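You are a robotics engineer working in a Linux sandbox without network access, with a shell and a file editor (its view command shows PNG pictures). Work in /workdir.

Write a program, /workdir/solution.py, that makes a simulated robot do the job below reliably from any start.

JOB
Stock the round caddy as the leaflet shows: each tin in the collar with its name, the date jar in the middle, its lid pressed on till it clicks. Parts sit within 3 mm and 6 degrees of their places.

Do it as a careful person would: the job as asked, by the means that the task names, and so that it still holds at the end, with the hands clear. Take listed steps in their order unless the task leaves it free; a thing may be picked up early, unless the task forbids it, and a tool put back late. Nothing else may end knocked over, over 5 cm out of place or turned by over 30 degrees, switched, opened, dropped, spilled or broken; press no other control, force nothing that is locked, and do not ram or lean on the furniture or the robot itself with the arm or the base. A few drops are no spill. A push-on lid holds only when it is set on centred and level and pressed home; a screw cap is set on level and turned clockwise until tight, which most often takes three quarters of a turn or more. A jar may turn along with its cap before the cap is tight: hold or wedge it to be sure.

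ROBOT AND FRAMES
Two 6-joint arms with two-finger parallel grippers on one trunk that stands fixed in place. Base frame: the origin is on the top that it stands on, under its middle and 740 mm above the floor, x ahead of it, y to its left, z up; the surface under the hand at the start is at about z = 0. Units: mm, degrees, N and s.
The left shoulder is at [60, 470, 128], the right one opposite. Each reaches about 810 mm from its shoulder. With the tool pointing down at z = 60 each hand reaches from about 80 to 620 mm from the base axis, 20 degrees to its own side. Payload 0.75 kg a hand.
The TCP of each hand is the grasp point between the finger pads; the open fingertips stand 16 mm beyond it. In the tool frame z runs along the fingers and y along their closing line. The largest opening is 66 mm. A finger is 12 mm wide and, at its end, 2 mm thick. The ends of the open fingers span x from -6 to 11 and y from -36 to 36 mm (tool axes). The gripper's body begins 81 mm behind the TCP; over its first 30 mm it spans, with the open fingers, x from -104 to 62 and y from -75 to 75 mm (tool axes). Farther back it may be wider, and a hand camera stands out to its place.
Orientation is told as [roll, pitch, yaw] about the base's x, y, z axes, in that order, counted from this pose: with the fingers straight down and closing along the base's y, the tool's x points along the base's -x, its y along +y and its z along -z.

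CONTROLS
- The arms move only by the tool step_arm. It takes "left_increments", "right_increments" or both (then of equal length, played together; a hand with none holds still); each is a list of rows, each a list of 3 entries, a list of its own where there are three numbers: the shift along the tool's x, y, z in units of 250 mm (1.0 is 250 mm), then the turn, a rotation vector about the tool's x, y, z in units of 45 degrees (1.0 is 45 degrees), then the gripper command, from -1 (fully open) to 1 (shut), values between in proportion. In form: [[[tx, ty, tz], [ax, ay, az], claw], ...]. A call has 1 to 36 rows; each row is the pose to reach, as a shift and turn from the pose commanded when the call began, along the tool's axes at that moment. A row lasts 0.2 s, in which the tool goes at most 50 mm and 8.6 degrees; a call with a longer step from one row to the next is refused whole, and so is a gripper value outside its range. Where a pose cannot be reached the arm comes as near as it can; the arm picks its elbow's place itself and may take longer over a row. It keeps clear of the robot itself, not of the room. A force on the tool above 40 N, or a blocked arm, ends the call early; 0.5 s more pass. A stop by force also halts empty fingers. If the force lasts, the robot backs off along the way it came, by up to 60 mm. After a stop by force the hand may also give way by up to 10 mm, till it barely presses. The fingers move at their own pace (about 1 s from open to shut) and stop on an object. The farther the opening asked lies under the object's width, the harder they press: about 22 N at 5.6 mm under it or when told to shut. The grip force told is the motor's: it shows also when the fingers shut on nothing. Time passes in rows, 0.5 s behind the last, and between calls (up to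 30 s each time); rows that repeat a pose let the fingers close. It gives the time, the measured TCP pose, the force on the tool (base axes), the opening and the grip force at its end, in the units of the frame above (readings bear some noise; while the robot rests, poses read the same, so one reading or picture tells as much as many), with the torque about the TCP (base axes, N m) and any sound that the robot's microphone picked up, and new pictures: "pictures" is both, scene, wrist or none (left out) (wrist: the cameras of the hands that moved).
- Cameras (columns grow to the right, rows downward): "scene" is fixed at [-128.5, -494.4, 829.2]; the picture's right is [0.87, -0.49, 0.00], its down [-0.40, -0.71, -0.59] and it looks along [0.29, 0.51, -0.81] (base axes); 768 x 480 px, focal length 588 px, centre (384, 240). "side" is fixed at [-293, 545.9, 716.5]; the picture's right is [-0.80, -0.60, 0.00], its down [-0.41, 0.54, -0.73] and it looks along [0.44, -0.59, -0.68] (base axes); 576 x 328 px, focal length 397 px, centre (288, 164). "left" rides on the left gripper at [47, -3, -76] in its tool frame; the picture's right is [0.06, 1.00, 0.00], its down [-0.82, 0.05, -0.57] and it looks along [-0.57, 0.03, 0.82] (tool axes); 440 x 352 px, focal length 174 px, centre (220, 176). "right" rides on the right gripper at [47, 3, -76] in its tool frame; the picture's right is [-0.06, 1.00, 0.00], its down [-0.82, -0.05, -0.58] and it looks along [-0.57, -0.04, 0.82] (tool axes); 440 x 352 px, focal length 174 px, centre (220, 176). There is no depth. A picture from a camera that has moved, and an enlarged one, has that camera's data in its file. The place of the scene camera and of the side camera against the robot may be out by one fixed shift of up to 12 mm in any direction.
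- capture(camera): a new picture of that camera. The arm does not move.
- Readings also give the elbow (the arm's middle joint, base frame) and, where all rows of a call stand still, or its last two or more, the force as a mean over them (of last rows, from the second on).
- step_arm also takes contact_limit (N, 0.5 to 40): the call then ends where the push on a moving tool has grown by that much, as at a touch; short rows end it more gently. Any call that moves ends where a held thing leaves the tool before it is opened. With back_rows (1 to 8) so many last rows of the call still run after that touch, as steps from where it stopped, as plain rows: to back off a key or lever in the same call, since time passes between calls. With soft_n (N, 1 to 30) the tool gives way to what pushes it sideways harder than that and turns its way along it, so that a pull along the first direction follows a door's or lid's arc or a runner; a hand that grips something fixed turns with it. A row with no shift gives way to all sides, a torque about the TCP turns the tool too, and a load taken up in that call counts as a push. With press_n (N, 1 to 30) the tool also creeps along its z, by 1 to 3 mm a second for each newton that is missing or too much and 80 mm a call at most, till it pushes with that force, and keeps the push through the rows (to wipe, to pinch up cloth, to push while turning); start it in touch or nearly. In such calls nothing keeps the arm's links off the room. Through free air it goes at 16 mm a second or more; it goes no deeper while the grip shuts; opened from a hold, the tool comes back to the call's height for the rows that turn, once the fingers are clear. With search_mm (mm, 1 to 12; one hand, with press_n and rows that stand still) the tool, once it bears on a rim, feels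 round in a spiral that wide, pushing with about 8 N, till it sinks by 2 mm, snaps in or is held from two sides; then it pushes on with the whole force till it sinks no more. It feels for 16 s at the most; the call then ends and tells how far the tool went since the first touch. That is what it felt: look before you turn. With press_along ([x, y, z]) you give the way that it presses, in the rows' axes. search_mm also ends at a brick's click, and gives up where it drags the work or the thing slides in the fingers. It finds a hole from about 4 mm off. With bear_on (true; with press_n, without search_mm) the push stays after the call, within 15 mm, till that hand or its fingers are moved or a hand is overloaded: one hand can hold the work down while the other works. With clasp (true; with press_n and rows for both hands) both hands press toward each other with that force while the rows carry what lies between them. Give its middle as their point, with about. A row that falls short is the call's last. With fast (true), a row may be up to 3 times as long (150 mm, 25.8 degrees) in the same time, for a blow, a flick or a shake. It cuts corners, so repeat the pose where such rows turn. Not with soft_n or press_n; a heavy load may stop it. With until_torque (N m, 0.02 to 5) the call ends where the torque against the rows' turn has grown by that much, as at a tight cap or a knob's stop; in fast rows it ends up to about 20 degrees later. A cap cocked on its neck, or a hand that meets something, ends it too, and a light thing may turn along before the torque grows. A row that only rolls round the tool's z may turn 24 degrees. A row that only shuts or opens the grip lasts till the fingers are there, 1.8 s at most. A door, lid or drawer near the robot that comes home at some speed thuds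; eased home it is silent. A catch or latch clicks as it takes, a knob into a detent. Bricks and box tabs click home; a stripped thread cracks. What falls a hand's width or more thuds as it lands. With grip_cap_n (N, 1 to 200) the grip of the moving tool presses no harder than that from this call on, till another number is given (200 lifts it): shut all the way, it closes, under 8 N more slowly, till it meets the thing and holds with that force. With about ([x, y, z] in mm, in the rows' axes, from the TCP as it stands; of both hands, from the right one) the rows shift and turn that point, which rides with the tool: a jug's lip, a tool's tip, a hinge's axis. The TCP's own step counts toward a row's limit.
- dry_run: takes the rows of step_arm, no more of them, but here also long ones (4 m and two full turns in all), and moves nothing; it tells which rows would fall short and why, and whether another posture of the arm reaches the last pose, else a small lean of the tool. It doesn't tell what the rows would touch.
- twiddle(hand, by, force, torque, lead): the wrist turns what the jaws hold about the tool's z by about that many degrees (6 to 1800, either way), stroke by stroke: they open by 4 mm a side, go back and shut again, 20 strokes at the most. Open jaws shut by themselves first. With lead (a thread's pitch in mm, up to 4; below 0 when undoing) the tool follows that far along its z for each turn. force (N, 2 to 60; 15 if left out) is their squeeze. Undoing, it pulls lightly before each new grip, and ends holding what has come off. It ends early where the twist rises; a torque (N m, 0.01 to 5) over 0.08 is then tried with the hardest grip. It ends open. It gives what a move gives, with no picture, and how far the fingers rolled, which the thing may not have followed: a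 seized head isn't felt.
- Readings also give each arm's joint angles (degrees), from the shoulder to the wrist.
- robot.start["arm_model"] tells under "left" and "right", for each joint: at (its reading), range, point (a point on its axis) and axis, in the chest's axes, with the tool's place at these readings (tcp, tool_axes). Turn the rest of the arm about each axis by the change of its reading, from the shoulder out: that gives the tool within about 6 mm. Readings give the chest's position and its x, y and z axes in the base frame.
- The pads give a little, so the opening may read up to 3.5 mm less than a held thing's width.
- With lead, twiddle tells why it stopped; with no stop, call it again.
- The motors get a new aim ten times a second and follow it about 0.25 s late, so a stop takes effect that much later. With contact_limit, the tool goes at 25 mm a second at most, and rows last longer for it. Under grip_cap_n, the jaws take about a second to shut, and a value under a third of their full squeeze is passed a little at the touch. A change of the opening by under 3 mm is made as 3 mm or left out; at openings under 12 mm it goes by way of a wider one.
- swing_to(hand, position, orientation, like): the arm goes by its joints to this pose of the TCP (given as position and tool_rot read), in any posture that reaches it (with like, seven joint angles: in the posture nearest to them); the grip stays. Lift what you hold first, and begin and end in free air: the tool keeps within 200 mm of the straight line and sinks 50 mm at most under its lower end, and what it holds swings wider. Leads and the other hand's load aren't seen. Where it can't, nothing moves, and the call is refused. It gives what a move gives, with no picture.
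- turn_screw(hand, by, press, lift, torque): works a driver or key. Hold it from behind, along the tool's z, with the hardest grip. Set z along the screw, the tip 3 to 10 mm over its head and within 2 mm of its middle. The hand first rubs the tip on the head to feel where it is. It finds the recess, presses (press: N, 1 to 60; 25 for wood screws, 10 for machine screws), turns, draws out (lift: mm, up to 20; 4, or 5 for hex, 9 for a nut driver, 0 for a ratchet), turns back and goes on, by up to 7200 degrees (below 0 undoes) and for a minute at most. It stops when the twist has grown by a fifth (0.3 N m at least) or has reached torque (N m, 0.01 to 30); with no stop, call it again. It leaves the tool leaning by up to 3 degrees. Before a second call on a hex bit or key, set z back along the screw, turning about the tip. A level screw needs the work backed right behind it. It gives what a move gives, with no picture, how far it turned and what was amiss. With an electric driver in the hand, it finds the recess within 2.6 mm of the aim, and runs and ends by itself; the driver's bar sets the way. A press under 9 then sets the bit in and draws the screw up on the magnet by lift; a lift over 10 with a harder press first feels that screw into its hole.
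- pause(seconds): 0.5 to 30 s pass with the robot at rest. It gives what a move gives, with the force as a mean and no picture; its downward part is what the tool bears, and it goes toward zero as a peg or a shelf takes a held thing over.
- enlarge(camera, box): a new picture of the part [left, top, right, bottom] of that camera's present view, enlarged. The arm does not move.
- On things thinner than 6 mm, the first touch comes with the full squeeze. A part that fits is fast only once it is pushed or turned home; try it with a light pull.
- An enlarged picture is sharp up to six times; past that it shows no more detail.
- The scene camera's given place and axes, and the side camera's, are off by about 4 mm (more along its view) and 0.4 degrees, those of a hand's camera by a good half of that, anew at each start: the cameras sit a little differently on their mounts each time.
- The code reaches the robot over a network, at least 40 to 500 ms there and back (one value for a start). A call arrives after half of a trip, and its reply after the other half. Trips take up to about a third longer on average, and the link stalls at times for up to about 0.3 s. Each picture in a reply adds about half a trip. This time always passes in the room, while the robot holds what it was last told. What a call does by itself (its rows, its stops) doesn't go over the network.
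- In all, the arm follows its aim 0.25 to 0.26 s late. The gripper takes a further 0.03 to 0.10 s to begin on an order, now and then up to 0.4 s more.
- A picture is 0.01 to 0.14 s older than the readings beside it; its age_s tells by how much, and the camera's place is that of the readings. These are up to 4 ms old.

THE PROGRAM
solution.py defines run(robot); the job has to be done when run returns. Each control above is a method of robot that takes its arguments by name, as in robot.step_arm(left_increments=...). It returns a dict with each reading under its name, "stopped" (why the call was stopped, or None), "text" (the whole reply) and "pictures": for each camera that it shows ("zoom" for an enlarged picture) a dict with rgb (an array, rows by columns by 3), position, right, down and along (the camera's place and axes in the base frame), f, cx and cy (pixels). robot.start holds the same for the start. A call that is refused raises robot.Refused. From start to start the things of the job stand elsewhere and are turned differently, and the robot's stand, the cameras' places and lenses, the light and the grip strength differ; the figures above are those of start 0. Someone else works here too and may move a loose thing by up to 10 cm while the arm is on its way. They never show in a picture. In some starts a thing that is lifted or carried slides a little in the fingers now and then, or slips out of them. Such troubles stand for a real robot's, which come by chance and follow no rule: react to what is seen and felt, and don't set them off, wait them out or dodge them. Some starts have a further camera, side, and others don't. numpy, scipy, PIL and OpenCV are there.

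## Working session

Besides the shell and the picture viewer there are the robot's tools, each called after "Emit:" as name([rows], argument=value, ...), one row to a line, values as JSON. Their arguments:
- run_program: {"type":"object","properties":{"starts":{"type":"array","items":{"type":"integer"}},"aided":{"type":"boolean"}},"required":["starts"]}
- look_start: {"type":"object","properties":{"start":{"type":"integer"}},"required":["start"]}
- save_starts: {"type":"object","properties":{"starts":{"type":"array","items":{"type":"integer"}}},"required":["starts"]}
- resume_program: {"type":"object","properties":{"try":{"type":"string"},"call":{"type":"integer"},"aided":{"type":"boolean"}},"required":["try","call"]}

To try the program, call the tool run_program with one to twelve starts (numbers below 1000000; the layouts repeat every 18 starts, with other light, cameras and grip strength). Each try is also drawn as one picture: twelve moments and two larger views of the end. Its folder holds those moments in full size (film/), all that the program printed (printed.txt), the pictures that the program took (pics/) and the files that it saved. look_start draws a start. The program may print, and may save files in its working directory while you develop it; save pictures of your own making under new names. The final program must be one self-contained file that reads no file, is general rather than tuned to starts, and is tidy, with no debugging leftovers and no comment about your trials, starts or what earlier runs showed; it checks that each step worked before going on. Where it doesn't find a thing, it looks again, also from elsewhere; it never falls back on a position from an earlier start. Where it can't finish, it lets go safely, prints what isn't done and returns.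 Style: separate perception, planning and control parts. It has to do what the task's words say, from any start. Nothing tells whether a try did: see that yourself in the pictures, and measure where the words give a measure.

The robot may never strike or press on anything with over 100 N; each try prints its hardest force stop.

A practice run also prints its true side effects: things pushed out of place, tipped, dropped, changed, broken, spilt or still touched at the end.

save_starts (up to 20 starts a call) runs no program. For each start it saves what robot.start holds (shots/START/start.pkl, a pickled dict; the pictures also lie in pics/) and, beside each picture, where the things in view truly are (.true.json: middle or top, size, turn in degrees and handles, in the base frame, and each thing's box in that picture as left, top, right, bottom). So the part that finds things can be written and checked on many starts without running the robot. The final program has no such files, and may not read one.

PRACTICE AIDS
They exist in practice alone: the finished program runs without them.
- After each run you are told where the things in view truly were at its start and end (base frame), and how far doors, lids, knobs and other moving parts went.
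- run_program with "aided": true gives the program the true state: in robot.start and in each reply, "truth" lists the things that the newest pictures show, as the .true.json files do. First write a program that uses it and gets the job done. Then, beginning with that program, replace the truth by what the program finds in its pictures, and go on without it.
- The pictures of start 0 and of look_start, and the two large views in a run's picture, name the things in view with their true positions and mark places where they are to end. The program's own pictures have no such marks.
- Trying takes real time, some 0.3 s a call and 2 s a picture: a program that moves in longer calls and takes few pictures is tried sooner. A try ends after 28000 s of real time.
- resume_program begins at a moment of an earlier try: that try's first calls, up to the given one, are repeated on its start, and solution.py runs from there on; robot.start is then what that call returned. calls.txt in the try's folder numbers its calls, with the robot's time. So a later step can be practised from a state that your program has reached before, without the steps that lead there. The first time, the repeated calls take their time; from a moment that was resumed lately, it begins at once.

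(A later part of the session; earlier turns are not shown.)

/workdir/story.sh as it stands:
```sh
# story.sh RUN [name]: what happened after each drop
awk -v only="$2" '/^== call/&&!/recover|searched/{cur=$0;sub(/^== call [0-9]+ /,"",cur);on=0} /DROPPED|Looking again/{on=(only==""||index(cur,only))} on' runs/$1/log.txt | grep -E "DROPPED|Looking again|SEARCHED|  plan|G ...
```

Emit:
run_program(starts=[18,21,24,26,36,37,38,39,40,42,43,44], aided=true)

```text
start 18: the program ran to its end; ended at 2318 s after 906 calls; force stops 0; side effects: none; picture: runs/029_start18/film.png
truly, at the start (base frame, mm): round caddy middle [209.0, -1.0, 16.0], turned -89.0 degrees; walnut tin middle [59.0, -209.0, 28.0], turned -58.0 degrees; sesame tin middle [317.0, 193.0, 33.0], turned -33.0 degrees; coconut tin middle [94.0, 336.0, 33.0], turned -124.0 degrees; cardamom tin middle [57.0, -288.0, 28.0], turned 98.0 degrees; ghee tin middle [70.0, 217.0, 31.0], turned -13.0 degrees; pumpkin seed tin middle [151.0, -208.0, 33.0], turned -156.0 degrees; cashew tin middle [261.0, 294.0, 33.0], turned 72.0 degrees; pistachio tin middle [183.0, 362.0, 30.0], turned -23.0 degrees; date jar middle [301.0, -224.0, 43.0], turned -113.0 degrees; date jar lid middle [226.0, -324.0, 28.0], turned 32.0 degrees; leaflet middle [480.0, -75.0, 133.0], turned -92.0 degrees; tin board middle [205.0, 265.0, 5.0], turned -90.0 degrees; jar board middle [205.0, -265.0, 5.0], turned -90.0 degrees
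truly, at the end (base frame, mm): round caddy middle [209.0, -1.0, 16.0], turned -89.0 degrees; walnut tin middle [133.0, 28.0, 43.0], turned -107.0 degrees; sesame tin middle [-116.0, -71.0, 25.0], turned 89.0 degrees; coconut tin middle [179.0, -77.0, 43.0], turned 139.0 degrees; cardamom tin middle [241.0, -77.0, 43.0], turned 45.0 degrees; ghee tin middle [285.0, -32.0, 43.0], turned 95.0 degrees; pumpkin seed tin middle [284.0, 31.0, 43.0], turned 125.0 degrees; cashew tin middle [240.0, 76.0, 43.0], turned -27.0 degrees; pistachio tin middle [182.0, 65.0, 51.0], turned -41.0 degrees; date jar middle [209.0, -1.0, 53.0], turned -76.0 degrees; date jar lid middle [209.0, -1.0, 97.0], turned 68.0 degrees; tin board middle [205.0, 265.0, 5.0], turned -90.0 degrees; jar board middle [205.0, -265.0, 5.0], turned -90.0 degrees

start 21: the program ran to its end; ended at 1618 s after 609 calls; force stops 0; side effects: none; picture: runs/029_start21/film.png
truly, at the start (base frame, mm): round caddy middle [319.0, 11.0, 16.0], turned 174.0 degrees; walnut tin middle [152.0, -194.0, 27.0], turned -131.0 degrees; sesame tin middle [441.0, 286.0, 30.0], turned 50.0 degrees; coconut tin middle [144.0, 331.0, 23.0], turned 57.0 degrees; cardamom tin middle [263.0, -372.0, 28.0], turned 44.0 degrees; ghee tin middle [229.0, 251.0, 33.0], turned -6.0 degrees; pumpkin seed tin middle [260.0, -209.0, 33.0], turned -144.0 degrees; cashew tin middle [281.0, 327.0, 33.0], turned 2.0 degrees; pistachio tin middle [296.0, 232.0, 33.0], turned -90.0 degrees; date jar middle [378.0, -223.0, 43.0], turned 149.0 degrees; date jar lid middle [360.0, -310.0, 28.0], turned 90.0 degrees; jar board middle [305.0, -265.0, 5.0], turned -90.0 degrees; tin board middle [305.0, 265.0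, 5.0], turned -90.0 degrees; leaflet middle [589.0, 83.0, 133.0], turned -90.0 degrees
truly, at the end (base frame, mm): round caddy middle [319.0, 11.0, 16.0], turned 174.0 degrees; walnut tin middle [358.0, 83.0, 43.0], turned -31.0 degrees; sesame tin middle [297.0, 90.0, 43.0], turned -87.0 degrees; coconut tin middle [247.0, 51.0, 43.0], turned -116.0 degrees; cardamom tin middle [241.0, -12.0, 43.0], turned 145.0 degrees; ghee tin middle [279.0, -61.0, 43.0], turned 16.0 degrees; pumpkin seed tin middle [343.0, -67.0, 43.0], turned -136.0 degrees; cashew tin middle [390.0, -28.0, 43.0], turned 1.0 degrees; pistachio tin middle [397.0, 34.0, 43.0], turned -34.0 degrees; date jar middle [319.0, 11.0, 53.0], turned 173.0 degrees; date jar lid middle [319.0, 11.0, 97.0], turned 120.0 degrees; tin board middle [305.0, 265.0, 5.0], turned -90.0 degrees; jar board middle [305.0, -265.0, 5.0], turned -90.0 degrees

start 24: the program ran to its end; ended at 3141 s after 1050 calls; force stops 0; side effects: none; picture: runs/029_start24/film.png
truly, at the start (base frame, mm): round caddy middle [305.0, 0.0, 16.0], turned -90.0 degrees; walnut tin middle [159.0, -209.0, 28.0], turned -59.0 degrees; sesame tin middle [440.0, 206.0, 31.0], turned 150.0 degrees; coconut tin middle [128.0, 336.0, 23.0], turned -38.0 degrees; cardamom tin middle [236.0, -322.0, 33.0], turned 77.0 degrees; ghee tin middle [222.0, 223.0, 33.0], turned -90.0 degrees; pumpkin seed tin middle [315.0, -185.0, 33.0], turned 11.0 degrees; cashew tin middle [417.0, 335.0, 33.0], turned -116.0 degrees; pistachio tin middle [305.0, 223.0, 33.0], turned -90.0 degrees; date jar middle [443.0, -276.0, 40.0], turned -102.0 degrees; date jar lid middle [328.0, -319.0, 28.0], turned 7.0 degrees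; jar board middle [305.0, -265.0, 5.0], turned -90.0 degrees; leaflet middle [586.0, -29.0, 133.0], turned -88.0 degrees; tin board middle [305.0, 265.0, 5.0], turned -90.0 degrees
truly, at the end (base frame, mm): round caddy middle [305.0, 0.0, 16.0], turned -90.0 degrees; walnut tin middle [230.0, 31.0, 43.0], turned -99.0 degrees; sesame tin middle [230.0, -31.0, 43.0], turned -174.0 degrees; coconut tin middle [273.0, -76.0, 43.0], turned -180.0 degrees; cardamom tin middle [336.0, -76.0, 43.0], turned 107.0 degrees; ghee tin middle [360.0, 3.0, 57.0], turned 165.0 degrees; pumpkin seed tin middle [402.0, 42.0, 55.0], turned -42.0 degrees; cashew tin middle [336.0, 75.0, 43.0], turned -148.0 degrees; pistachio tin middle [56.0, 54.0, 25.0], turned 40.0 degrees; date jar middle [304.0, 0.0, 53.0], turned -25.0 degrees; date jar lid middle [304.0, 0.0, 97.0], turned 45.0 degrees; tin board middle [305.0, 265.0, 5.0], turned -90.0 degrees; jar board middle [305.0, -265.0, 5.0], turned -90.0 degrees

start 26: the program ran to its end; ended at 1217 s after 490 calls; force stops 0; side effects: none; picture: runs/029_start26/film.png
truly, at the start (base frame, mm): round caddy middle [314.0, 12.0, 16.0], turned -92.0 degrees; walnut tin middle [158.0, -184.0, 28.0], turned 75.0 degrees; sesame tin middle [396.0, 272.0, 33.0], turned -61.0 degrees; coconut tin middle [208.0, 338.0, 33.0], turned 87.0 degrees; cardamom tin middle [132.0, -303.0, 23.0], turned 96.0 degrees; ghee tin middle [220.0, 234.0, 33.0], turned 81.0 degrees; pumpkin seed tin middle [293.0, -185.0, 33.0], turned 83.0 degrees; cashew tin middle [363.0, 360.0, 33.0], turned -122.0 degrees; pistachio tin middle [298.0, 229.0, 33.0], turned -133.0 degrees; date jar middle [388.0, -225.0, 43.0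], turned -90.0 degrees; date jar lid middle [338.0, -322.0, 28.0], turned 112.0 degrees; tin board middle [325.0, 287.0, 5.0], turned -96.0 degrees; jar board middle [305.0, -265.0, 5.0], turned -90.0 degrees; leaflet middle [593.0, 40.0, 133.0], turned -90.0 degrees
truly, at the end (base frame, mm): round caddy middle [314.0, 12.0, 16.0], turned -92.0 degrees; walnut tin middle [240.0, 45.0, 43.0], turned 61.0 degrees; sesame tin middle [237.0, -16.0, 43.0], turned -54.0 degrees; coconut tin middle [280.0, -63.0, 43.0], turned 109.0 degrees; cardamom tin middle [343.0, -65.0, 43.0], turned 124.0 degrees; ghee tin middle [389.0, -22.0, 43.0], turned -102.0 degrees; pumpkin seed tin middle [391.0, 41.0, 43.0], turned 134.0 degrees; cashew tin middle [347.0, 87.0, 43.0], turned -76.0 degrees; pistachio tin middle [285.0, 89.0, 43.0], turned 94.0 degrees; date jar middle [314.0, 12.0, 53.0], turned -69.0 degrees; date jar lid middle [314.0, 12.0, 97.0], turned 142.0 degrees; tin board middle [325.0, 287.0, 5.0], turned -96.0 degrees; jar board middle [305.0, -265.0, 5.0], turned -90.0 degrees

start 36: the program ran to its end; ended at 8141 s after 4412 calls; force stops 0; side effects: none; picture: runs/029_start36/film.png
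truly, at the start (base frame, mm): round caddy middle [209.0, -1.0, 16.0], turned -89.0 degrees; walnut tin middle [59.0, -209.0, 28.0], turned -58.0 degrees; sesame tin middle [317.0, 193.0, 33.0], turned -33.0 degrees; coconut tin middle [94.0, 336.0, 33.0], turned -124.0 degrees; cardamom tin middle [57.0, -288.0, 28.0], turned 98.0 degrees; ghee tin middle [70.0, 217.0, 31.0], turned -13.0 degrees; pumpkin seed tin middle [151.0, -208.0, 33.0], turned -156.0 degrees; cashew tin middle [261.0, 294.0, 33.0], turned 72.0 degrees; pistachio tin middle [183.0, 362.0, 30.0], turned -23.0 degrees; date jar middle [301.0, -224.0, 43.0], turned -113.0 degrees; date jar lid middle [226.0, -324.0, 28.0], turned 32.0 degrees; leaflet middle [480.0, -75.0, 133.0], turned -92.0 degrees; jar board middle [205.0, -265.0, 5.0], turned -90.0 degrees; tin board middle [205.0, 265.0, 5.0], turned -90.0 degrees
truly, at the end (base frame, mm): round caddy middle [209.0, -1.0, 16.0], turned -89.0 degrees; walnut tin middle [133.0, 29.0, 43.0], turned -88.0 degrees; sesame tin middle [133.0, -33.0, 43.0], turned -71.0 degrees; coconut tin middle [178.0, -78.0, 43.0], turned -27.0 degrees; cardamom tin middle [241.0, -77.0, 43.0], turned 43.0 degrees; ghee tin middle [285.0, -31.0, 43.0], turned 40.0 degrees; pumpkin seed tin middle [285.0, 31.0, 43.0], turned -141.0 degrees; cashew tin middle [240.0, 75.0, 43.0], turned 64.0 degrees; pistachio tin middle [177.0, 74.0, 43.0], turned -77.0 degrees; date jar middle [355.0, -210.0, 29.0], turned 180.0 degrees; date jar lid middle [377.0, -368.0, 18.0], turned 22.0 degrees; tin board middle [205.0, 265.0, 5.0], turned -90.0 degrees; jar board middle [205.0, -265.0, 5.0], turned -90.0 degrees

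start 37: the program ran to its end; ended at 1750 s after 621 calls; force stops 0; side effects: none; picture: runs/029_start37/film.png
truly, at the start (base frame, mm): round caddy middle [352.0, 48.0, 16.0], turned -90.0 degrees; walnut tin middle [213.0, -177.0, 29.0], turned -118.0 degrees; sesame tin middle [372.0, 230.0, 33.0], turned 92.0 degrees; coconut tin middle [222.0, 442.0, 23.0], turned 179.0 degrees; cardamom tin middle [256.0, -313.0, 31.0], turned -50.0 degrees; ghee tin middle [287.0, 257.0, 33.0], turned -8.0 degrees; pumpkin seed tin middle [384.0, -139.0, 33.0], turned 76.0 degrees; cashew tin middle [356.0, 370.0, 33.0], turned -97.0 degrees; pistachio tin middle [445.0, 363.0, 33.0], turned 47.0 degrees; date jar middle [477.0, -227.0, 43.0], turned -83.0 degrees; date jar lid middle [366.0, -253.0, 28.0], turned 16.0 degrees; jar board middle [354.0, -216.0, 5.0], turned -89.0 degrees; tin board middle [344.0, 305.0, 5.0], turned -87.0 degrees; leaflet middle [642.0, 37.0, 133.0], turned -91.0 degrees
truly, at the end (base frame, mm): round caddy middle [352.0, 48.0, 16.0], turned -90.0 degrees; walnut tin middle [276.0, 79.0, 43.0], turned -148.0 degrees; sesame tin middle [276.0, 17.0, 43.0], turned 63.0 degrees; coconut tin middle [320.0, -28.0, 43.0], turned -15.0 degrees; cardamom tin middle [382.0, -27.0, 43.0], turned 1.0 degrees; ghee tin middle [427.0, 17.0, 43.0], turned -15.0 degrees; pumpkin seed tin middle [428.0, 80.0, 43.0], turned 166.0 degrees; cashew tin middle [383.0, 124.0, 43.0], turned -105.0 degrees; pistachio tin middle [320.0, 123.0, 43.0], turned 9.0 degrees; date jar middle [351.0, 49.0, 53.0], turned 136.0 degrees; date jar lid middle [337.0, -115.0, 20.0], turned 103.0 degrees; tin board middle [344.0, 305.0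, 5.0], turned -87.0 degrees; jar board middle [355.0, -217.0, 5.0], turned -89.0 degrees

start 38: the program ran to its end; ended at 949 s after 395 calls; force stops 0; side effects: none; picture: runs/029_start38/film.png
truly, at the start (base frame, mm): round caddy middle [305.0, 100.0, 16.0], turned -90.0 degrees; walnut tin middle [191.0, -68.0, 30.0], turned 86.0 degrees; sesame tin middle [359.0, 319.0, 33.0], turned 11.0 degrees; coconut tin middle [211.0, 433.0, 33.0], turned 26.0 degrees; cardamom tin middle [258.0, -306.0, 23.0], turned -151.0 degrees; ghee tin middle [250.0, 331.0, 33.0], turned 85.0 degrees; pumpkin seed tin middle [262.0, -85.0, 33.0], turned 170.0 degrees; cashew tin middle [410.0, 432.0, 33.0], turned -109.0 degrees; pistachio tin middle [319.0, 405.0, 33.0], turned -84.0 degrees; date jar middle [429.0, -100.0, 43.0], turned 100.0 degrees; date jar lid middle [376.0, -204.0, 28.0], turned 162.0 degrees; jar board middle [305.0, -165.0, 5.0], turned -90.0 degrees; tin board middle [315.0, 380.0, 5.0], turned -78.0 degrees; leaflet middle [586.0, 52.0, 133.0], turned -90.0 degrees
truly, at the end (base frame, mm): round caddy middle [305.0, 100.0, 16.0], turned -90.0 degrees; walnut tin middle [229.0, 132.0, 43.0], turned 47.0 degrees; sesame tin middle [230.0, 69.0, 43.0], turned 18.0 degrees; coconut tin middle [274.0, 25.0, 43.0], turned -93.0 degrees; cardamom tin middle [336.0, 23.0, 43.0], turned -129.0 degrees; ghee tin middle [380.0, 69.0, 43.0], turned 70.0 degrees; pumpkin seed tin middle [380.0, 131.0, 43.0], turned 170.0 degrees; cashew tin middle [337.0, 175.0, 43.0], turned -79.0 degrees; pistachio tin middle [274.0, 175.0, 43.0], turned -121.0 degrees; date jar middle [306.0, 100.0, 53.0], turned 109.0 degrees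; date jar lid middle [306.0, 100.0, 97.0], turned 82.0 degrees; tin board middle [315.0, 380.0, 5.0], turned -78.0 degrees; jar board middle [305.0, -165.0, 5.0], turned -90.0 degrees

start 39: the program ran to its end; ended at 1320 s after 490 calls; force stops 0; side effects: none; picture: runs/029_start39/film.png
truly, at the start (base frame, mm): round caddy middle [319.0, 11.0, 16.0], turned 174.0 degrees; walnut tin middle [152.0, -194.0, 27.0], turned -131.0 degrees; sesame tin middle [441.0, 286.0, 30.0], turned 50.0 degrees; coconut tin middle [144.0, 331.0, 23.0], turned 57.0 degrees; cardamom tin middle [263.0, -372.0, 28.0], turned 44.0 degrees; ghee tin middle [229.0, 251.0, 33.0], turned -6.0 degrees; pumpkin seed tin middle [260.0, -209.0, 33.0], turned -144.0 degrees; cashew tin middle [281.0, 327.0, 33.0], turned 2.0 degrees; pistachio tin middle [296.0, 232.0, 33.0], turned -90.0 degrees; date jar middle [378.0, -223.0, 43.0], turned 149.0 degrees; date jar lid middle [360.0, -310.0, 28.0], turned 90.0 degrees; jar board middle [305.0, -265.0, 5.0], turned -90.0 degrees; leaflet middle [589.0, 83.0, 133.0], turned -90.0 degrees; tin board middle [305.0, 265.0, 5.0], turned -90.0 degrees
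truly, at the end (base frame, mm): round caddy middle [319.0, 11.0, 16.0], turned 174.0 degrees; walnut tin middle [359.0, 82.0, 43.0], turned -102.0 degrees; sesame tin middle [296.0, 89.0, 43.0], turned 174.0 degrees; coconut tin middle [247.0, 50.0, 43.0], turned 85.0 degrees; cardamom tin middle [241.0, -13.0, 43.0], turned 36.0 degrees; ghee tin middle [280.0, -61.0, 43.0], turned 15.0 degrees; pumpkin seed tin middle [342.0, -67.0, 43.0], turned -136.0 degrees; cashew tin middle [391.0, -29.0, 43.0], turned -2.0 degrees; pistachio tin middle [398.0, 34.0, 43.0], turned -60.0 degrees; date jar middle [318.0, 10.0, 53.0], turned 175.0 degrees; date jar lid middle [318.0, 10.0, 97.0], turned 121.0 degrees; tin board middle [305.0, 265.0, 5.0], turned -90.0 degrees; jar board middle [305.0, -265.0, 5.0], turned -90.0 degrees

start 40: the program ran to its end; ended at 1344 s after 518 calls; force stops 0; side effects: none; picture: runs/029_start40/film.png
truly, at the start (base frame, mm): round caddy middle [355.0, 50.0, 16.0], turned -90.0 degrees; walnut tin middle [208.0, -131.0, 28.0], turned -8.0 degrees; sesame tin middle [496.0, 339.0, 29.0], turned -44.0 degrees; coconut tin middle [211.0, 347.0, 29.0], turned -76.0 degrees; cardamom tin middle [231.0, -341.0, 23.0], turned -113.0 degrees; ghee tin middle [350.0, 260.0, 33.0], turned 129.0 degrees; pumpkin seed tin middle [297.0, -193.0, 33.0], turned 55.0 degrees; cashew tin middle [388.0, 361.0, 33.0], turned 134.0 degrees; pistachio tin middle [306.0, 384.0, 33.0], turned -103.0 degrees; date jar middle [400.0, -153.0, 43.0], turned 47.0 degrees; date jar lid middle [386.0, -284.0, 28.0], turned 157.0 degrees; tin board middle [355.0, 315.0, 5.0], turned -90.0 degrees; jar board middle [355.0,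 -215.0, 5.0], turned -90.0 degrees; leaflet middle [618.0, 75.0, 133.0], turned -90.0 degrees
truly, at the end (base frame, mm): round caddy middle [355.0, 50.0, 16.0], turned -90.0 degrees; walnut tin middle [279.0, 82.0, 43.0], turned -26.0 degrees; sesame tin middle [279.0, 19.0, 43.0], turned -61.0 degrees; coconut tin middle [323.0, -26.0, 43.0], turned 42.0 degrees; cardamom tin middle [386.0, -26.0, 43.0], turned -91.0 degrees; ghee tin middle [431.0, 18.0, 43.0], turned 155.0 degrees; pumpkin seed tin middle [405.0, 66.0, 57.0], turned 113.0 degrees; cashew tin middle [386.0, 126.0, 43.0], turned 172.0 degrees; pistachio tin middle [324.0, 126.0, 43.0], turned -121.0 degrees; date jar middle [354.0, 51.0, 53.0], turned 15.0 degrees; date jar lid middle [354.0, 51.0, 97.0], turned 103.0 degrees; tin board middle [355.0, 315.0, 5.0], turned -90.0 degrees; jar board middle [355.0, -215.0, 5.0], turned -90.0 degrees

start 42: the program ran to its end; ended at 1857 s after 724 calls; force stops 12, the hardest at 44 N; side effects: caddy coconut is still touched; picture: runs/029_start42/film.png
truly, at the start (base frame, mm): round caddy middle [305.0, 0.0, 16.0], turned -90.0 degrees; walnut tin middle [159.0, -209.0, 28.0], turned -59.0 degrees; sesame tin middle [440.0, 207.0, 31.0], turned 150.0 degrees; coconut tin middle [128.0, 336.0, 23.0], turned -37.0 degrees; cardamom tin middle [236.0, -322.0, 33.0], turned 77.0 degrees; ghee tin middle [222.0, 223.0, 33.0], turned -90.0 degrees; pumpkin seed tin middle [315.0, -185.0, 33.0], turned 11.0 degrees; cashew tin middle [417.0, 335.0, 33.0], turned -116.0 degrees; pistachio tin middle [305.0, 223.0, 33.0], turned -90.0 degrees; date jar middle [444.0, -276.0, 40.0], turned -102.0 degrees; date jar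 lid middle [328.0, -319.0, 28.0], turned 7.0 degrees; jar board middle [305.0, -265.0, 5.0], turned -90.0 degrees; tin board middle [305.0, 265.0, 5.0], turned -90.0 degrees; leaflet middle [586.0, -29.0, 133.0], turned -88.0 degrees
truly, at the end (base frame, mm): round caddy middle [303.0, 1.0, 16.0], turned -91.0 degrees; walnut tin middle [159.0, -209.0, 28.0], turned -59.0 degrees; sesame tin middle [440.0, 207.0, 31.0], turned 150.0 degrees; coconut tin middle [276.0, -532.0, 244.0], turned 81.0 degrees; cardamom tin middle [333.0, -75.0, 43.0], turned 112.0 degrees; ghee tin middle [378.0, -31.0, 43.0], turned -77.0 degrees; pumpkin seed tin middle [378.0, 31.0, 43.0], turned 78.0 degrees; cashew tin middle [336.0, 77.0, 43.0], turned -74.0 degrees; pistachio tin middle [274.0, 77.0, 43.0], turned -68.0 degrees; date jar middle [232.0, 147.0, 29.0], turned -65.0 degrees; date jar lid middle [270.0, -75.0, 43.0], turned 55.0 degrees; tin board middle [305.0, 265.0, 5.0], turned -90.0 degrees; jar board middle [305.0, -265.0, 5.0], turned -90.0 degrees

start 43: the program ran to its end; ended at 995 s after 387 calls; force stops 0; side effects: none; picture: runs/029_start43/film.png
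truly, at the start (base frame, mm): round caddy middle [255.0, 0.0, 16.0], turned -90.0 degrees; walnut tin middle [106.0, -245.0, 28.0], turned -20.0 degrees; sesame tin middle [274.0, 204.0, 33.0], turned -46.0 degrees; coconut tin middle [87.0, 275.0, 23.0], turned -134.0 degrees; cardamom tin middle [179.0, -338.0, 33.0], turned 33.0 degrees; ghee tin middle [179.0, 210.0, 33.0], turned -97.0 degrees; pumpkin seed tin middle [269.0, -326.0, 33.0], turned -25.0 degrees; cashew tin middle [272.0, 321.0, 33.0], turned -97.0 degrees; pistachio tin middle [348.0, 311.0, 33.0], turned 97.0 degrees; date jar middle [246.0, -210.0, 43.0], turned 112.0 degrees; date jar lid middle [366.0, -335.0, 28.0], turned -89.0 degrees; leaflet middle [523.0, -30.0, 133.0], turned -91.0 degrees; tin board middle [267.0, 279.0, 5.0], turned -97.0 degrees; jar board middle [253.0, -275.0, 5.0], turned -88.0 degrees
truly, at the end (base frame, mm): round caddy middle [255.0, 0.0, 16.0], turned -90.0 degrees; walnut tin middle [179.0, 31.0, 43.0], turned -59.0 degrees; sesame tin middle [179.0, -31.0, 43.0], turned -16.0 degrees; coconut tin middle [223.0, -76.0, 43.0], turned -74.0 degrees; cardamom tin middle [287.0, -75.0, 43.0], turned 57.0 degrees; ghee tin middle [331.0, -32.0, 43.0], turned -81.0 degrees; pumpkin seed tin middle [331.0, 32.0, 43.0], turned 49.0 degrees; cashew tin middle [286.0, 77.0, 43.0], turned 162.0 degrees; pistachio tin middle [224.0, 75.0, 43.0], turned 104.0 degrees; date jar middle [255.0, 0.0, 53.0], turned 127.0 degrees; date jar lid middle [255.0, 0.0, 97.0], turned -44.0 degrees; tin board middle [267.0, 279.0, 5.0], turned -97.0 degrees; jar board middle [253.0, -275.0, 5.0], turned -88.0 degrees

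start 44: the program ran to its end; ended at 868 s after 360 calls; force stops 0; side effects: none; picture: runs/029_start44/film.png
truly, at the start (base frame, mm): round caddy middle [314.0, 12.0, 16.0], turned -92.0 degrees; walnut tin middle [158.0, -184.0, 28.0], turned 75.0 degrees; sesame tin middle [396.0, 273.0, 33.0], turned -61.0 degrees; coconut tin middle [208.0, 338.0, 33.0], turned 87.0 degrees; cardamom tin middle [132.0, -303.0, 23.0], turned 97.0 degrees; ghee tin middle [219.0, 235.0, 33.0], turned 81.0 degrees; pumpkin seed tin middle [293.0, -185.0, 33.0], turned 83.0 degrees; cashew tin middle [363.0, 360.0, 33.0], turned -122.0 degrees; pistachio tin middle [298.0, 229.0, 33.0], turned -133.0 degrees; date jar middle [388.0, -225.0, 43.0], turned -90.0 degrees; date jar lid middle [338.0, -322.0, 28.0], turned 112.0 degrees; jar board middle [305.0, -265.0, 5.0], turned -90.0 degrees; tin board middle [325.0, 287.0, 5.0], turned -96.0 degrees; leaflet middle [593.0, 40.0, 133.0], turned -90.0 degrees
truly, at the end (base frame, mm): round caddy middle [314.0, 12.0, 16.0], turned -92.0 degrees; walnut tin middle [240.0, 45.0, 43.0], turned 36.0 degrees; sesame tin middle [238.0, -17.0, 43.0], turned -95.0 degrees; coconut tin middle [281.0, -62.0, 43.0], turned 110.0 degrees; cardamom tin middle [343.0, -66.0, 43.0], turned 88.0 degrees; ghee tin middle [390.0, -22.0, 43.0], turned 88.0 degrees; pumpkin seed tin middle [391.0, 41.0, 43.0], turned 126.0 degrees; cashew tin middle [349.0, 86.0, 43.0], turned -76.0 degrees; pistachio tin middle [285.0, 89.0, 43.0], turned -145.0 degrees; date jar middle [313.0, 12.0, 53.0], turned -68.0 degrees; date jar lid middle [313.0, 12.0, 97.0], turned 142.0 degrees; tin board middle [325.0, 287.0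, 5.0], turned -96.0 degrees; jar board middle [305.0, -265.0, 5.0], turned -90.0 degrees
```

```bash
cd /workdir; for s in 40 42; do echo "### $s"; bash story.sh 029_start$s "" 140 | grep -v "confirmed\|  plan.*final" | awk '!/^ lowered/ || !(seen++%3)' | head -75; tail -3 runs/029_start$s/log.txt | cut -c1-200; done
```

```text
### 40
DROPPED caddy belief [-9.1 50.4 0.2]
 plan date jar right 3.5 tilt 30 final from [ 399.1 -153.3 10.7] 0
      2 !! the caddy is not where it was.
 lowered [1.3 3.1 2. ]
 SEAT date jar False None
SEARCHED date jar shot 43 true [162.3 -25.3 33. ] 0 found (array([ 0. , -0.4, 0.8]), 0)
 plan date jar left 0.0 tilt 0 final from [162.4 -25.7 0.8] 0
 SEAT date jar True ('0.65 1.6 1.0', array([0. , 1.1, 1.8]))
DROPPED caddy belief [-81.7 -2.2 -0. ]
      2 !! the caddy is not where it was.
 SEAT date jar lid False None
SEARCHED date jar lid shot 65 true [ 100.2 -177.8 18. ] 0 found (array([-0.3, 0.2, 1.1]), 0)
 plan date jar lid right 1.9 tilt 20 final from [ 100. -177.7 2.6] 0
 lowered [0.4 1.2 1.6]
 SEAT date jar lid True ('0.45 2.4 0.4', array([-0.1, 0.4, 0.2]))
!! the pistachio is not where it was.
 SEAT pistachio False None
SEARCHED pistachio shot 79 true [302.2 308.1 33. ] 0 found (array([0.8, 0.5, 0.2]), 0)
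 plan pistachio left 0.1 tilt 0 final from [303. 308.5 10.2] 0
 SEAT pistachio True ('0.73 0.8 0.5', array([0. , 0.2, 0.6]))
DROPPED caddy belief [-14.5 78.8 -0.1]
 plan ghee left 0.3 tilt 0 final from [347.7 259.7 11.2] 0
 MOVED pumpkin seed tin [430.0, 82.0, 43.0] 146.0 0 -> [404.0, 71.0, 57.0] 116.0 86
!! something holds the left arm up.
 MOVED pumpkin seed tin [402.0, 70.0, 57.0] 113.0 90 -> [405.0, 66.0, 57.0] 113.0 89
!! the caddy is not where it was.
 SEAT ghee False None
SEARCHED ghee shot 115 true [122.8 177.9 23. ] 0 found (array([-1.4, -0.8, 1.3]), 0)
 plan ghee left 1.5 tilt 10 final from [121.5 177.1 1.3] 0
 lowered [ 1.1 -0.9 0.4]
 SEAT ghee True ('0.63 1.6 0.2', array([ 0.1, -0.6, 0.1]))
!! the walnut is not where it was.
 SEAT walnut False None
SEARCHED walnut shot 147 true [ 205.6 -130.5 28. ] 14 found (array([ 0.9, -1.5, -2.7]), 13)
 plan walnut right 2.3 tilt 20 final from [ 211.7 -132.3 2.9] 13
 SEAT walnut True ('0.59 1.8 0.3', array([0.1, 0.7, 0.5]))
      2  SEAT date jar lid True ('0.54 2.1 0.3', array([-1. , 0.1, 1. ]))
      2  SEAT pistachio True ('0.74 1.8 1.2', array([ 0.7, -0. , -0.6]))
      2  SEAT cashew True ('0.65 2.5 1.0', array([-1.1, -0.8, 0.3]))
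      3  SEAT pumpkin seed False None
SEARCHED pumpkin seed shot 168 true [402.1 66.4 57. ] 90 found (array([ 0.6, -0.7, -0.1]), 92)
      2  SEAT ghee True ('0.77 0.7 0.9', array([-0.4, -1.7, 1.8]))
      2  SEAT cardamom True ('0.64 1.7 0.4', array([ 0.3, -0.2, -0.5]))
      2  SEAT coconut True ('0.69 1.0 0.3', array([-0.2, -0.8, 2.4]))
      2  SEAT sesame True ('0.82 0.8 2.0', array([ 0.3, -1.2, 1.2]))
      2  SEAT walnut True ('0.67 1.3 0.4', array([ 0.5, 1.7, -2.4]))
   SEAT walnut True ('0.67 1.3 0.4', array([ 0.5,  1.7, -2.4]))
END pending ['pumpkin seed']
cpu 52.218350498
### 42
!! the date jar is not where it was.
 SEAT date jar False None
SEARCHED date jar shot 33 true [ 473.9 -349.5 33. ] 0 found (array([ 1.3, -1.1, -2.7]), 0)
 plan date jar right 0.1 tilt 0 final from [ 475.2 -350.6 -2.7] 0
DROPPED caddy belief [-17.5 -41.5 -0.2]
      2 !! the caddy is not where it was.
 lowered [0.2 4.1 2.8]
 SEAT date jar False None
SEARCHED date jar shot 49 true [ 59.6 -255.9 33. ] 0 found (array([ 1.2, -0.8, 0.9]), 0)
 plan date jar right 0.0 tilt 0 final from [ 60.8 -256.7 0.9] 0
 SEAT date jar True ('0.63 1.8 0.5', array([-0.3, -1.3, 2. ]))
DROPPED caddy belief [-24.7 -64.5 -0. ]
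 plan cashew left 0.7 tilt 0 final from [414.4 338.2 9.6] 0
 MOVED date jar [305.0, 1.0, 53.0] -111.0 0 -> [293.0, -22.0, 63.0] -124.0 54
 MOVED date jar lid [305.0, 1.0, 97.0] 34.0 0 -> [277.0, -54.0, 88.0] 8.0 54
!! something holds the left arm up.
 MOVED date jar [293.0, -22.0, 63.0] -124.0 54 -> [298.0, -14.0, 57.0] -133.0 72
 MOVED date jar lid [277.0, -54.0, 88.0] 8.0 54 -> [284.0, -53.0, 70.0] -1.0 72
 MOVED date jar [298.0, -14.0, 57.0] -133.0 72 -> [286.0, -43.0, 61.0] -160.0 90
 MOVED date jar lid [284.0, -53.0, 70.0] -1.0 72 -> [301.0, -84.0, 61.0] 20.0 90
!! the caddy is not where it was.
 SEAT cashew False None
SEARCHED cashew shot 83 true [159. 124.4 23. ] 0 found (array([-1.2, -0.3, 0.7]), 0)
 plan cashew left 0.7 tilt 0 final from [157.9 124.1 0.7] 0
 lowered [ 0.3 0.1 -0.1]
 SEAT cashew True ('0.71 1.5 1.0', array([-0.6, 0.7, -0.1]))
DROPPED caddy belief [48.4 -5.3 0. ]
 plan ghee left 7.0 tilt 0 (array([130., 70., 0.]), array([0., 0., 1.])) from [221.2 225.3 7.3] 0
 plan ghee right 2.0 tilt 10 final from [130. 70. 0.] 0
      2 !! the caddy is not where it was.
 SEAT ghee False None
SEARCHED ghee shot 115 true [ 509.6 -331.1 23. ] 0 found (array([ 0.4, 1.4, -0.8]), 0)
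 plan ghee right 0.9 tilt 0 final from [ 510.1 -329.7 -0.8] 0
 lowered [0.2 0.8 0.8]
 SEAT ghee True ('0.64 1.6 0.6', array([ 0.3, -0.3, 2. ]))
!! the left arm (stopped in row 2 (left hand): the force on the tool passed its limit at 40 N (the readings are from after the stop); the co
 MOVED date jar lid [281.0, -96.0, 46.0] 19.0 103 -> [283.0, -99.0, 46.0] 18.0 109
!! something holds the left arm up.
 MOVED pistachio tin [276.0, 75.0, 50.0] -70.0 20 -> [274.0, 76.0, 43.0] -67.0 0
 MOVED date jar [267.0, -18.0, 59.0] -154.0 87 -> [228.0, 143.0, 29.0] -62.0 90
 MOVED date jar lid [282.0, -99.0, 47.0] 19.0 108 -> [273.0, -75.0, 45.0] 48.0 14
 SEAT coconut False None
SEARCHED coconut shot 140 true [138.6 161.4 23. ] 0 found (array([-0.7, -1.4, 0.7]), 0)
 plan coconut left 2.7 tilt 20 final from [137.9 160.1 0.7] 0
      2 !! something holds the left arm up.
 MOVED cardamom tin [337.0, -76.0, 43.0] 111.0 0 -> [333.0, -76.0, 43.0] 110.0 0
 MOVED date jar lid [273.0, -75.0, 45.0] 48.0 15 -> [269.0, -73.0, 45.0] 47.0 14
!! the left arm (stopped in row 4 (left hand): the force on the tool passed its limit at 44 N (the readings are from after the stop); the co
 MOVED date jar [226.0, 143.0, 32.0] -60.0 96 -> [224.0, 147.0, 29.0] -64.0 90
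 MOVED date jar [224.0, 147.0, 29.0] -64.0 91 -> [232.0, 147.0, 29.0] -65.0 90
 SEAT coconut False None
SEARCHED coconut shot 152 true [ 90.3 110.6 23. ] 0 found (array([-3. , 0.1, 2.9]), 0)
 plan coconut right 1.2 tilt 10 final from [ 87.4 110.6 2.9] 0
      2 !! something holds the right arm up.
 lowered [-0.6 0.5 1.2]
 SEAT coconut False None
SEARCHED coconut shot 177 true [ 91.5 -108.3 23. ] 0 found (array([ 1.1, -1.7, 0.5]), 0)
 plan coconut right 0.2 tilt 0 final from [ 92.6 -110. 0.5] 0
 MOVED date jar lid [269.0, -73.0, 45.0] 46.0 14 -> [270.0, -74.0, 43.0] 55.0 0
!! the right arm (stopped in row 9 (right hand): the force on the tool passed its limit at 40 N (the readings are from after the stop); the 
!! the right arm (stopped in row 4 (right hand): the force on the tool passed its limit at 42 N (the readings are from after the stop); the 
!! there is no bare spot within reach.
GAVE UP coconut trying again does not help
      2 !! there is no bare spot within reach.
!! the right arm (stopped in row 6 (right hand): the force on the tool passed its limit at 40 N (the readings are from after the stop); the 
!! the right arm (stopped in row 5 (right hand): the force on the tool passed its limit at 42 N (the readings are from after the stop); the 
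!! the right arm (stopped in row 5 (right hand): the force on the tool passed its limit at 40 N (the readings are from after the stop); the 
!! the right arm (stopped in row 5 (right hand): the force on the tool passed its limit at 43 N (the readings are from after the stop); the 
 MOVED cardamom tin [332.0, -74.0, 44.0] 110.0 3 -> [331.0, -73.0, 46.0] 110.0 9
!! the right arm (stopped in row 5 (right hand): the force on the tool passed its limit at 44 N (the readings are from after the stop); the 
 MOVED cardamom tin [331.0, -72.0, 47.0] 110.0 10 -> [333.0, -76.0, 43.0] 114.0 0
!! the right arm (stopped in row 5 (right hand): the force on the tool passed its limit at 40 N (the readings are from after the stop); the 
!! the right arm (stopped in row 5 (right hand): the force on the tool passed its limit at 42 N (the readings are from after the stop); the 
!! the right arm (stopped in row 5 (right hand): the force on the tool passed its limit at 43 N (the readings are from after the stop); the 
STUCK trying again does not help
      TEXT 724 ['stops so far: 12, the hardest at 44 N']
END pending ['date jar lid', 'pistachio', 'coconut', 'sesame', 'walnut']
cpu 173.538057639
```

```bash
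cd /workdir; for s in 24 18; do echo "### $s"; bash story.sh 029_start$s "" 135 | grep -v "confirmed\|lowered\|SEAT.*True" | head -90; tail -2 runs/029_start$s/log.txt | cut -c1-200; done
```

```text
### 24
DROPPED pistachio tilt [295.1 163.4 122.6]
!! dev drop.
      2  SEAT pistachio False None
SEARCHED pistachio shot 67 true [57.7 56.2 25. ] 90 found (array([-1.7, -3.7, -1.7]), 93)
!! there is no way to take the pistachio.
 SEAT pistachio False None
SEARCHED pistachio shot 72 true [57.7 56.2 25. ] 90 found (array([-1.1, -1.9, -1.1]), 90)
!! there is no way to take the pistachio.
 SEAT pistachio False None
SEARCHED pistachio shot 91 true [57.7 56.2 25. ] 90 found (array([-0.8, -2. , 0.2]), 90)
!! there is no way to take the pistachio.
 SEAT pistachio False None
SEARCHED pistachio shot 96 true [57.7 56.2 25. ] 90 found (array([-0. , -2.6, -0.4]), 93)
!! there is no way to take the pistachio.
 SEAT pistachio False None
SEARCHED pistachio shot 101 true [57.7 56.2 25. ] 90 found (array([-1.6, -1.6, -1.1]), 88)
!! there is no way to take the pistachio.
 SEAT pistachio False None
SEARCHED pistachio shot 120 true [57.7 56.2 25. ] 90 found (array([-0.5, -1.7, 0.7]), 90)
!! there is no way to take the pistachio.
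 SEAT pistachio False None
SEARCHED pistachio shot 125 true [57.7 56.2 25. ] 90 found (array([-0.1, -3.2, -1.4]), 93)
!! there is no way to take the pistachio.
 SEAT pistachio False None
SEARCHED pistachio shot 130 true [57.7 56.2 25. ] 90 found (array([-1.6, -1.4, -1.4]), 87)
!! there is no way to take the pistachio.
 SEAT pistachio False None
SEARCHED pistachio shot 149 true [57.7 56.2 25. ] 90 found (array([-1. , -1.6, 0.1]), 90)
!! there is no way to take the pistachio.
GAVE UP pistachio trying again does not help
!! the left arm (stopped in row 27 (left hand): the held thing left the tool; the commanded pose is now the measured one).
      2  SEAT ghee False None
SEARCHED ghee shot 191 true [361.6 5.6 57. ] 90 found None
!! the ghee is nowhere to be seen.
 SEAT ghee False None
SEARCHED ghee shot 210 true [361.6 5.6 57. ] 90 found (array([-3.3, -2.7, 3.6]), 78)
 plan ghee left 39.3 tilt 120 (array([ 71.5, -110.1, 25. ]), array([-0.5, -0.9, 0. ])) from [367.7 23.3 55.8] 78
!! the ghee is not where it was.
 SEAT ghee False None
SEARCHED ghee shot 230 true [361.6 5.6 57. ] 90 found None
!! the ghee is nowhere to be seen.
 SEAT ghee False None
SEARCHED ghee shot 249 true [361.6 5.6 57. ] 90 found None
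!! the ghee is nowhere to be seen.
 SEAT ghee False None
SEARCHED ghee shot 268 true [361.6 5.6 57. ] 90 found None
!! the ghee is nowhere to be seen.
 SEAT ghee False None
SEARCHED ghee shot 287 true [361.6 5.6 57. ] 90 found None
!! the ghee is nowhere to be seen.
 SEAT ghee False None
SEARCHED ghee shot 306 true [361.6 5.6 57. ] 90 found None
!! the ghee is nowhere to be seen.
 SEAT ghee False None
SEARCHED ghee shot 325 true [361.6 5.6 57. ] 90 found None
!! the ghee is nowhere to be seen.
 SEAT ghee False None
SEARCHED ghee shot 344 true [361.6 5.6 57. ] 90 found None
!! the ghee is nowhere to be seen.
GAVE UP ghee trying again does not help
DROPPED sesame tilt [309.7 193. 119.2]
!! dev drop.
 SEAT sesame False None
SEARCHED sesame shot 366 true [299.9 193. 35. ] 90 found (array([-2.3, 0.5, -2.5]), 90)
 plan sesame left 15.7 tilt 40 (array([110., -80., 0.]), array([0., 0., 1.])) from [320.7 193.7 32.6] 90
 plan sesame right 0.6 tilt 0 final from [110. -80. 0.] 0
DROPPED walnut tilt [150.3 -29.7 142.1]
!! dev drop.
 SEAT walnut False None
SEARCHED walnut shot 385 true [138.4 2.6 23. ] 0 found (array([-0. , -0.7, -0.9]), 0)
 plan walnut left 0.4 tilt 0 final from [138.4 1.9 -0.9] 0
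      3  SEAT pumpkin seed False None
SEARCHED pumpkin seed shot 405 true [403.5 44.2 55. ] 0 found (array([-1.2, -0.3, 0.8]), 0)
END pending ['pistachio', 'pumpkin seed', 'ghee']
cpu 455.091641213
### 18
!! the pistachio does not go down into its place.
 SEAT pistachio False None
SEARCHED pistachio shot 80 true [382.6 298.9 23. ] 0 found (array([-1.4, -1.2, 2. ]), 0)
 plan pistachio left 0.1 tilt 0 final from [381.2 297.7 2. ] 0
DROPPED pumpkin seed tilt [340.9 -90.6 110.3]
!! dev drop.
 SEAT pumpkin seed False None
SEARCHED pumpkin seed shot 100 true [ 283.7 -147.6 25. ] 90 found (array([-1.6, -0.2, -2.4]), 92)
 plan pumpkin seed right 18.9 tilt -40 (array([ 40., -110., 0.]), array([0., 0., 1.])) from [ 271.7 -127.3 23.5] 92
 plan pumpkin seed right 1.9 tilt 10 final from [ 40. -110. 0.] 0
DROPPED ghee tilt [233.3 183.8 126.5]
!! dev drop.
 SEAT ghee False None
SEARCHED ghee shot 118 true [254. 169.2 30. ] 20 found (array([-0.3, -0.1, -1.1]), 19)
 plan ghee left 1.1 tilt 10 final from [253.9 176.7 7.2] 19
DROPPED sesame tilt late [194.3 10.1 194. ]
!! dev drop.
      2  SEAT sesame False None
SEARCHED sesame shot 163 true [-113. -68.5 25. ] 90 found None
!! the sesame is nowhere to be seen.
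 SEAT sesame False None
SEARCHED sesame shot 182 true [-113. -68.5 25. ] 90 found None
!! the sesame is nowhere to be seen.
 SEAT sesame False None
SEARCHED sesame shot 201 true [-113. -68.5 25. ] 90 found None
!! the sesame is nowhere to be seen.
 SEAT sesame False None
SEARCHED sesame shot 220 true [-113. -68.5 25. ] 90 found None
!! the sesame is nowhere to be seen.
 SEAT sesame False None
SEARCHED sesame shot 239 true [-113. -68.5 25. ] 90 found None
!! the sesame is nowhere to be seen.
 SEAT sesame False None
SEARCHED sesame shot 258 true [-113. -68.5 25. ] 90 found None
!! the sesame is nowhere to be seen.
 SEAT sesame False None
SEARCHED sesame shot 277 true [-113. -68.5 25. ] 90 found None
!! the sesame is nowhere to be seen.
 SEAT sesame False None
SEARCHED sesame shot 296 true [-113. -68.5 25. ] 90 found None
!! the sesame is nowhere to be seen.
 SEAT sesame False None
SEARCHED sesame shot 315 true [-113. -68.5 25. ] 90 found None
!! the sesame is nowhere to be seen.
GAVE UP sesame trying again does not help
END pending ['pistachio', 'sesame']
cpu 125.271842352
```

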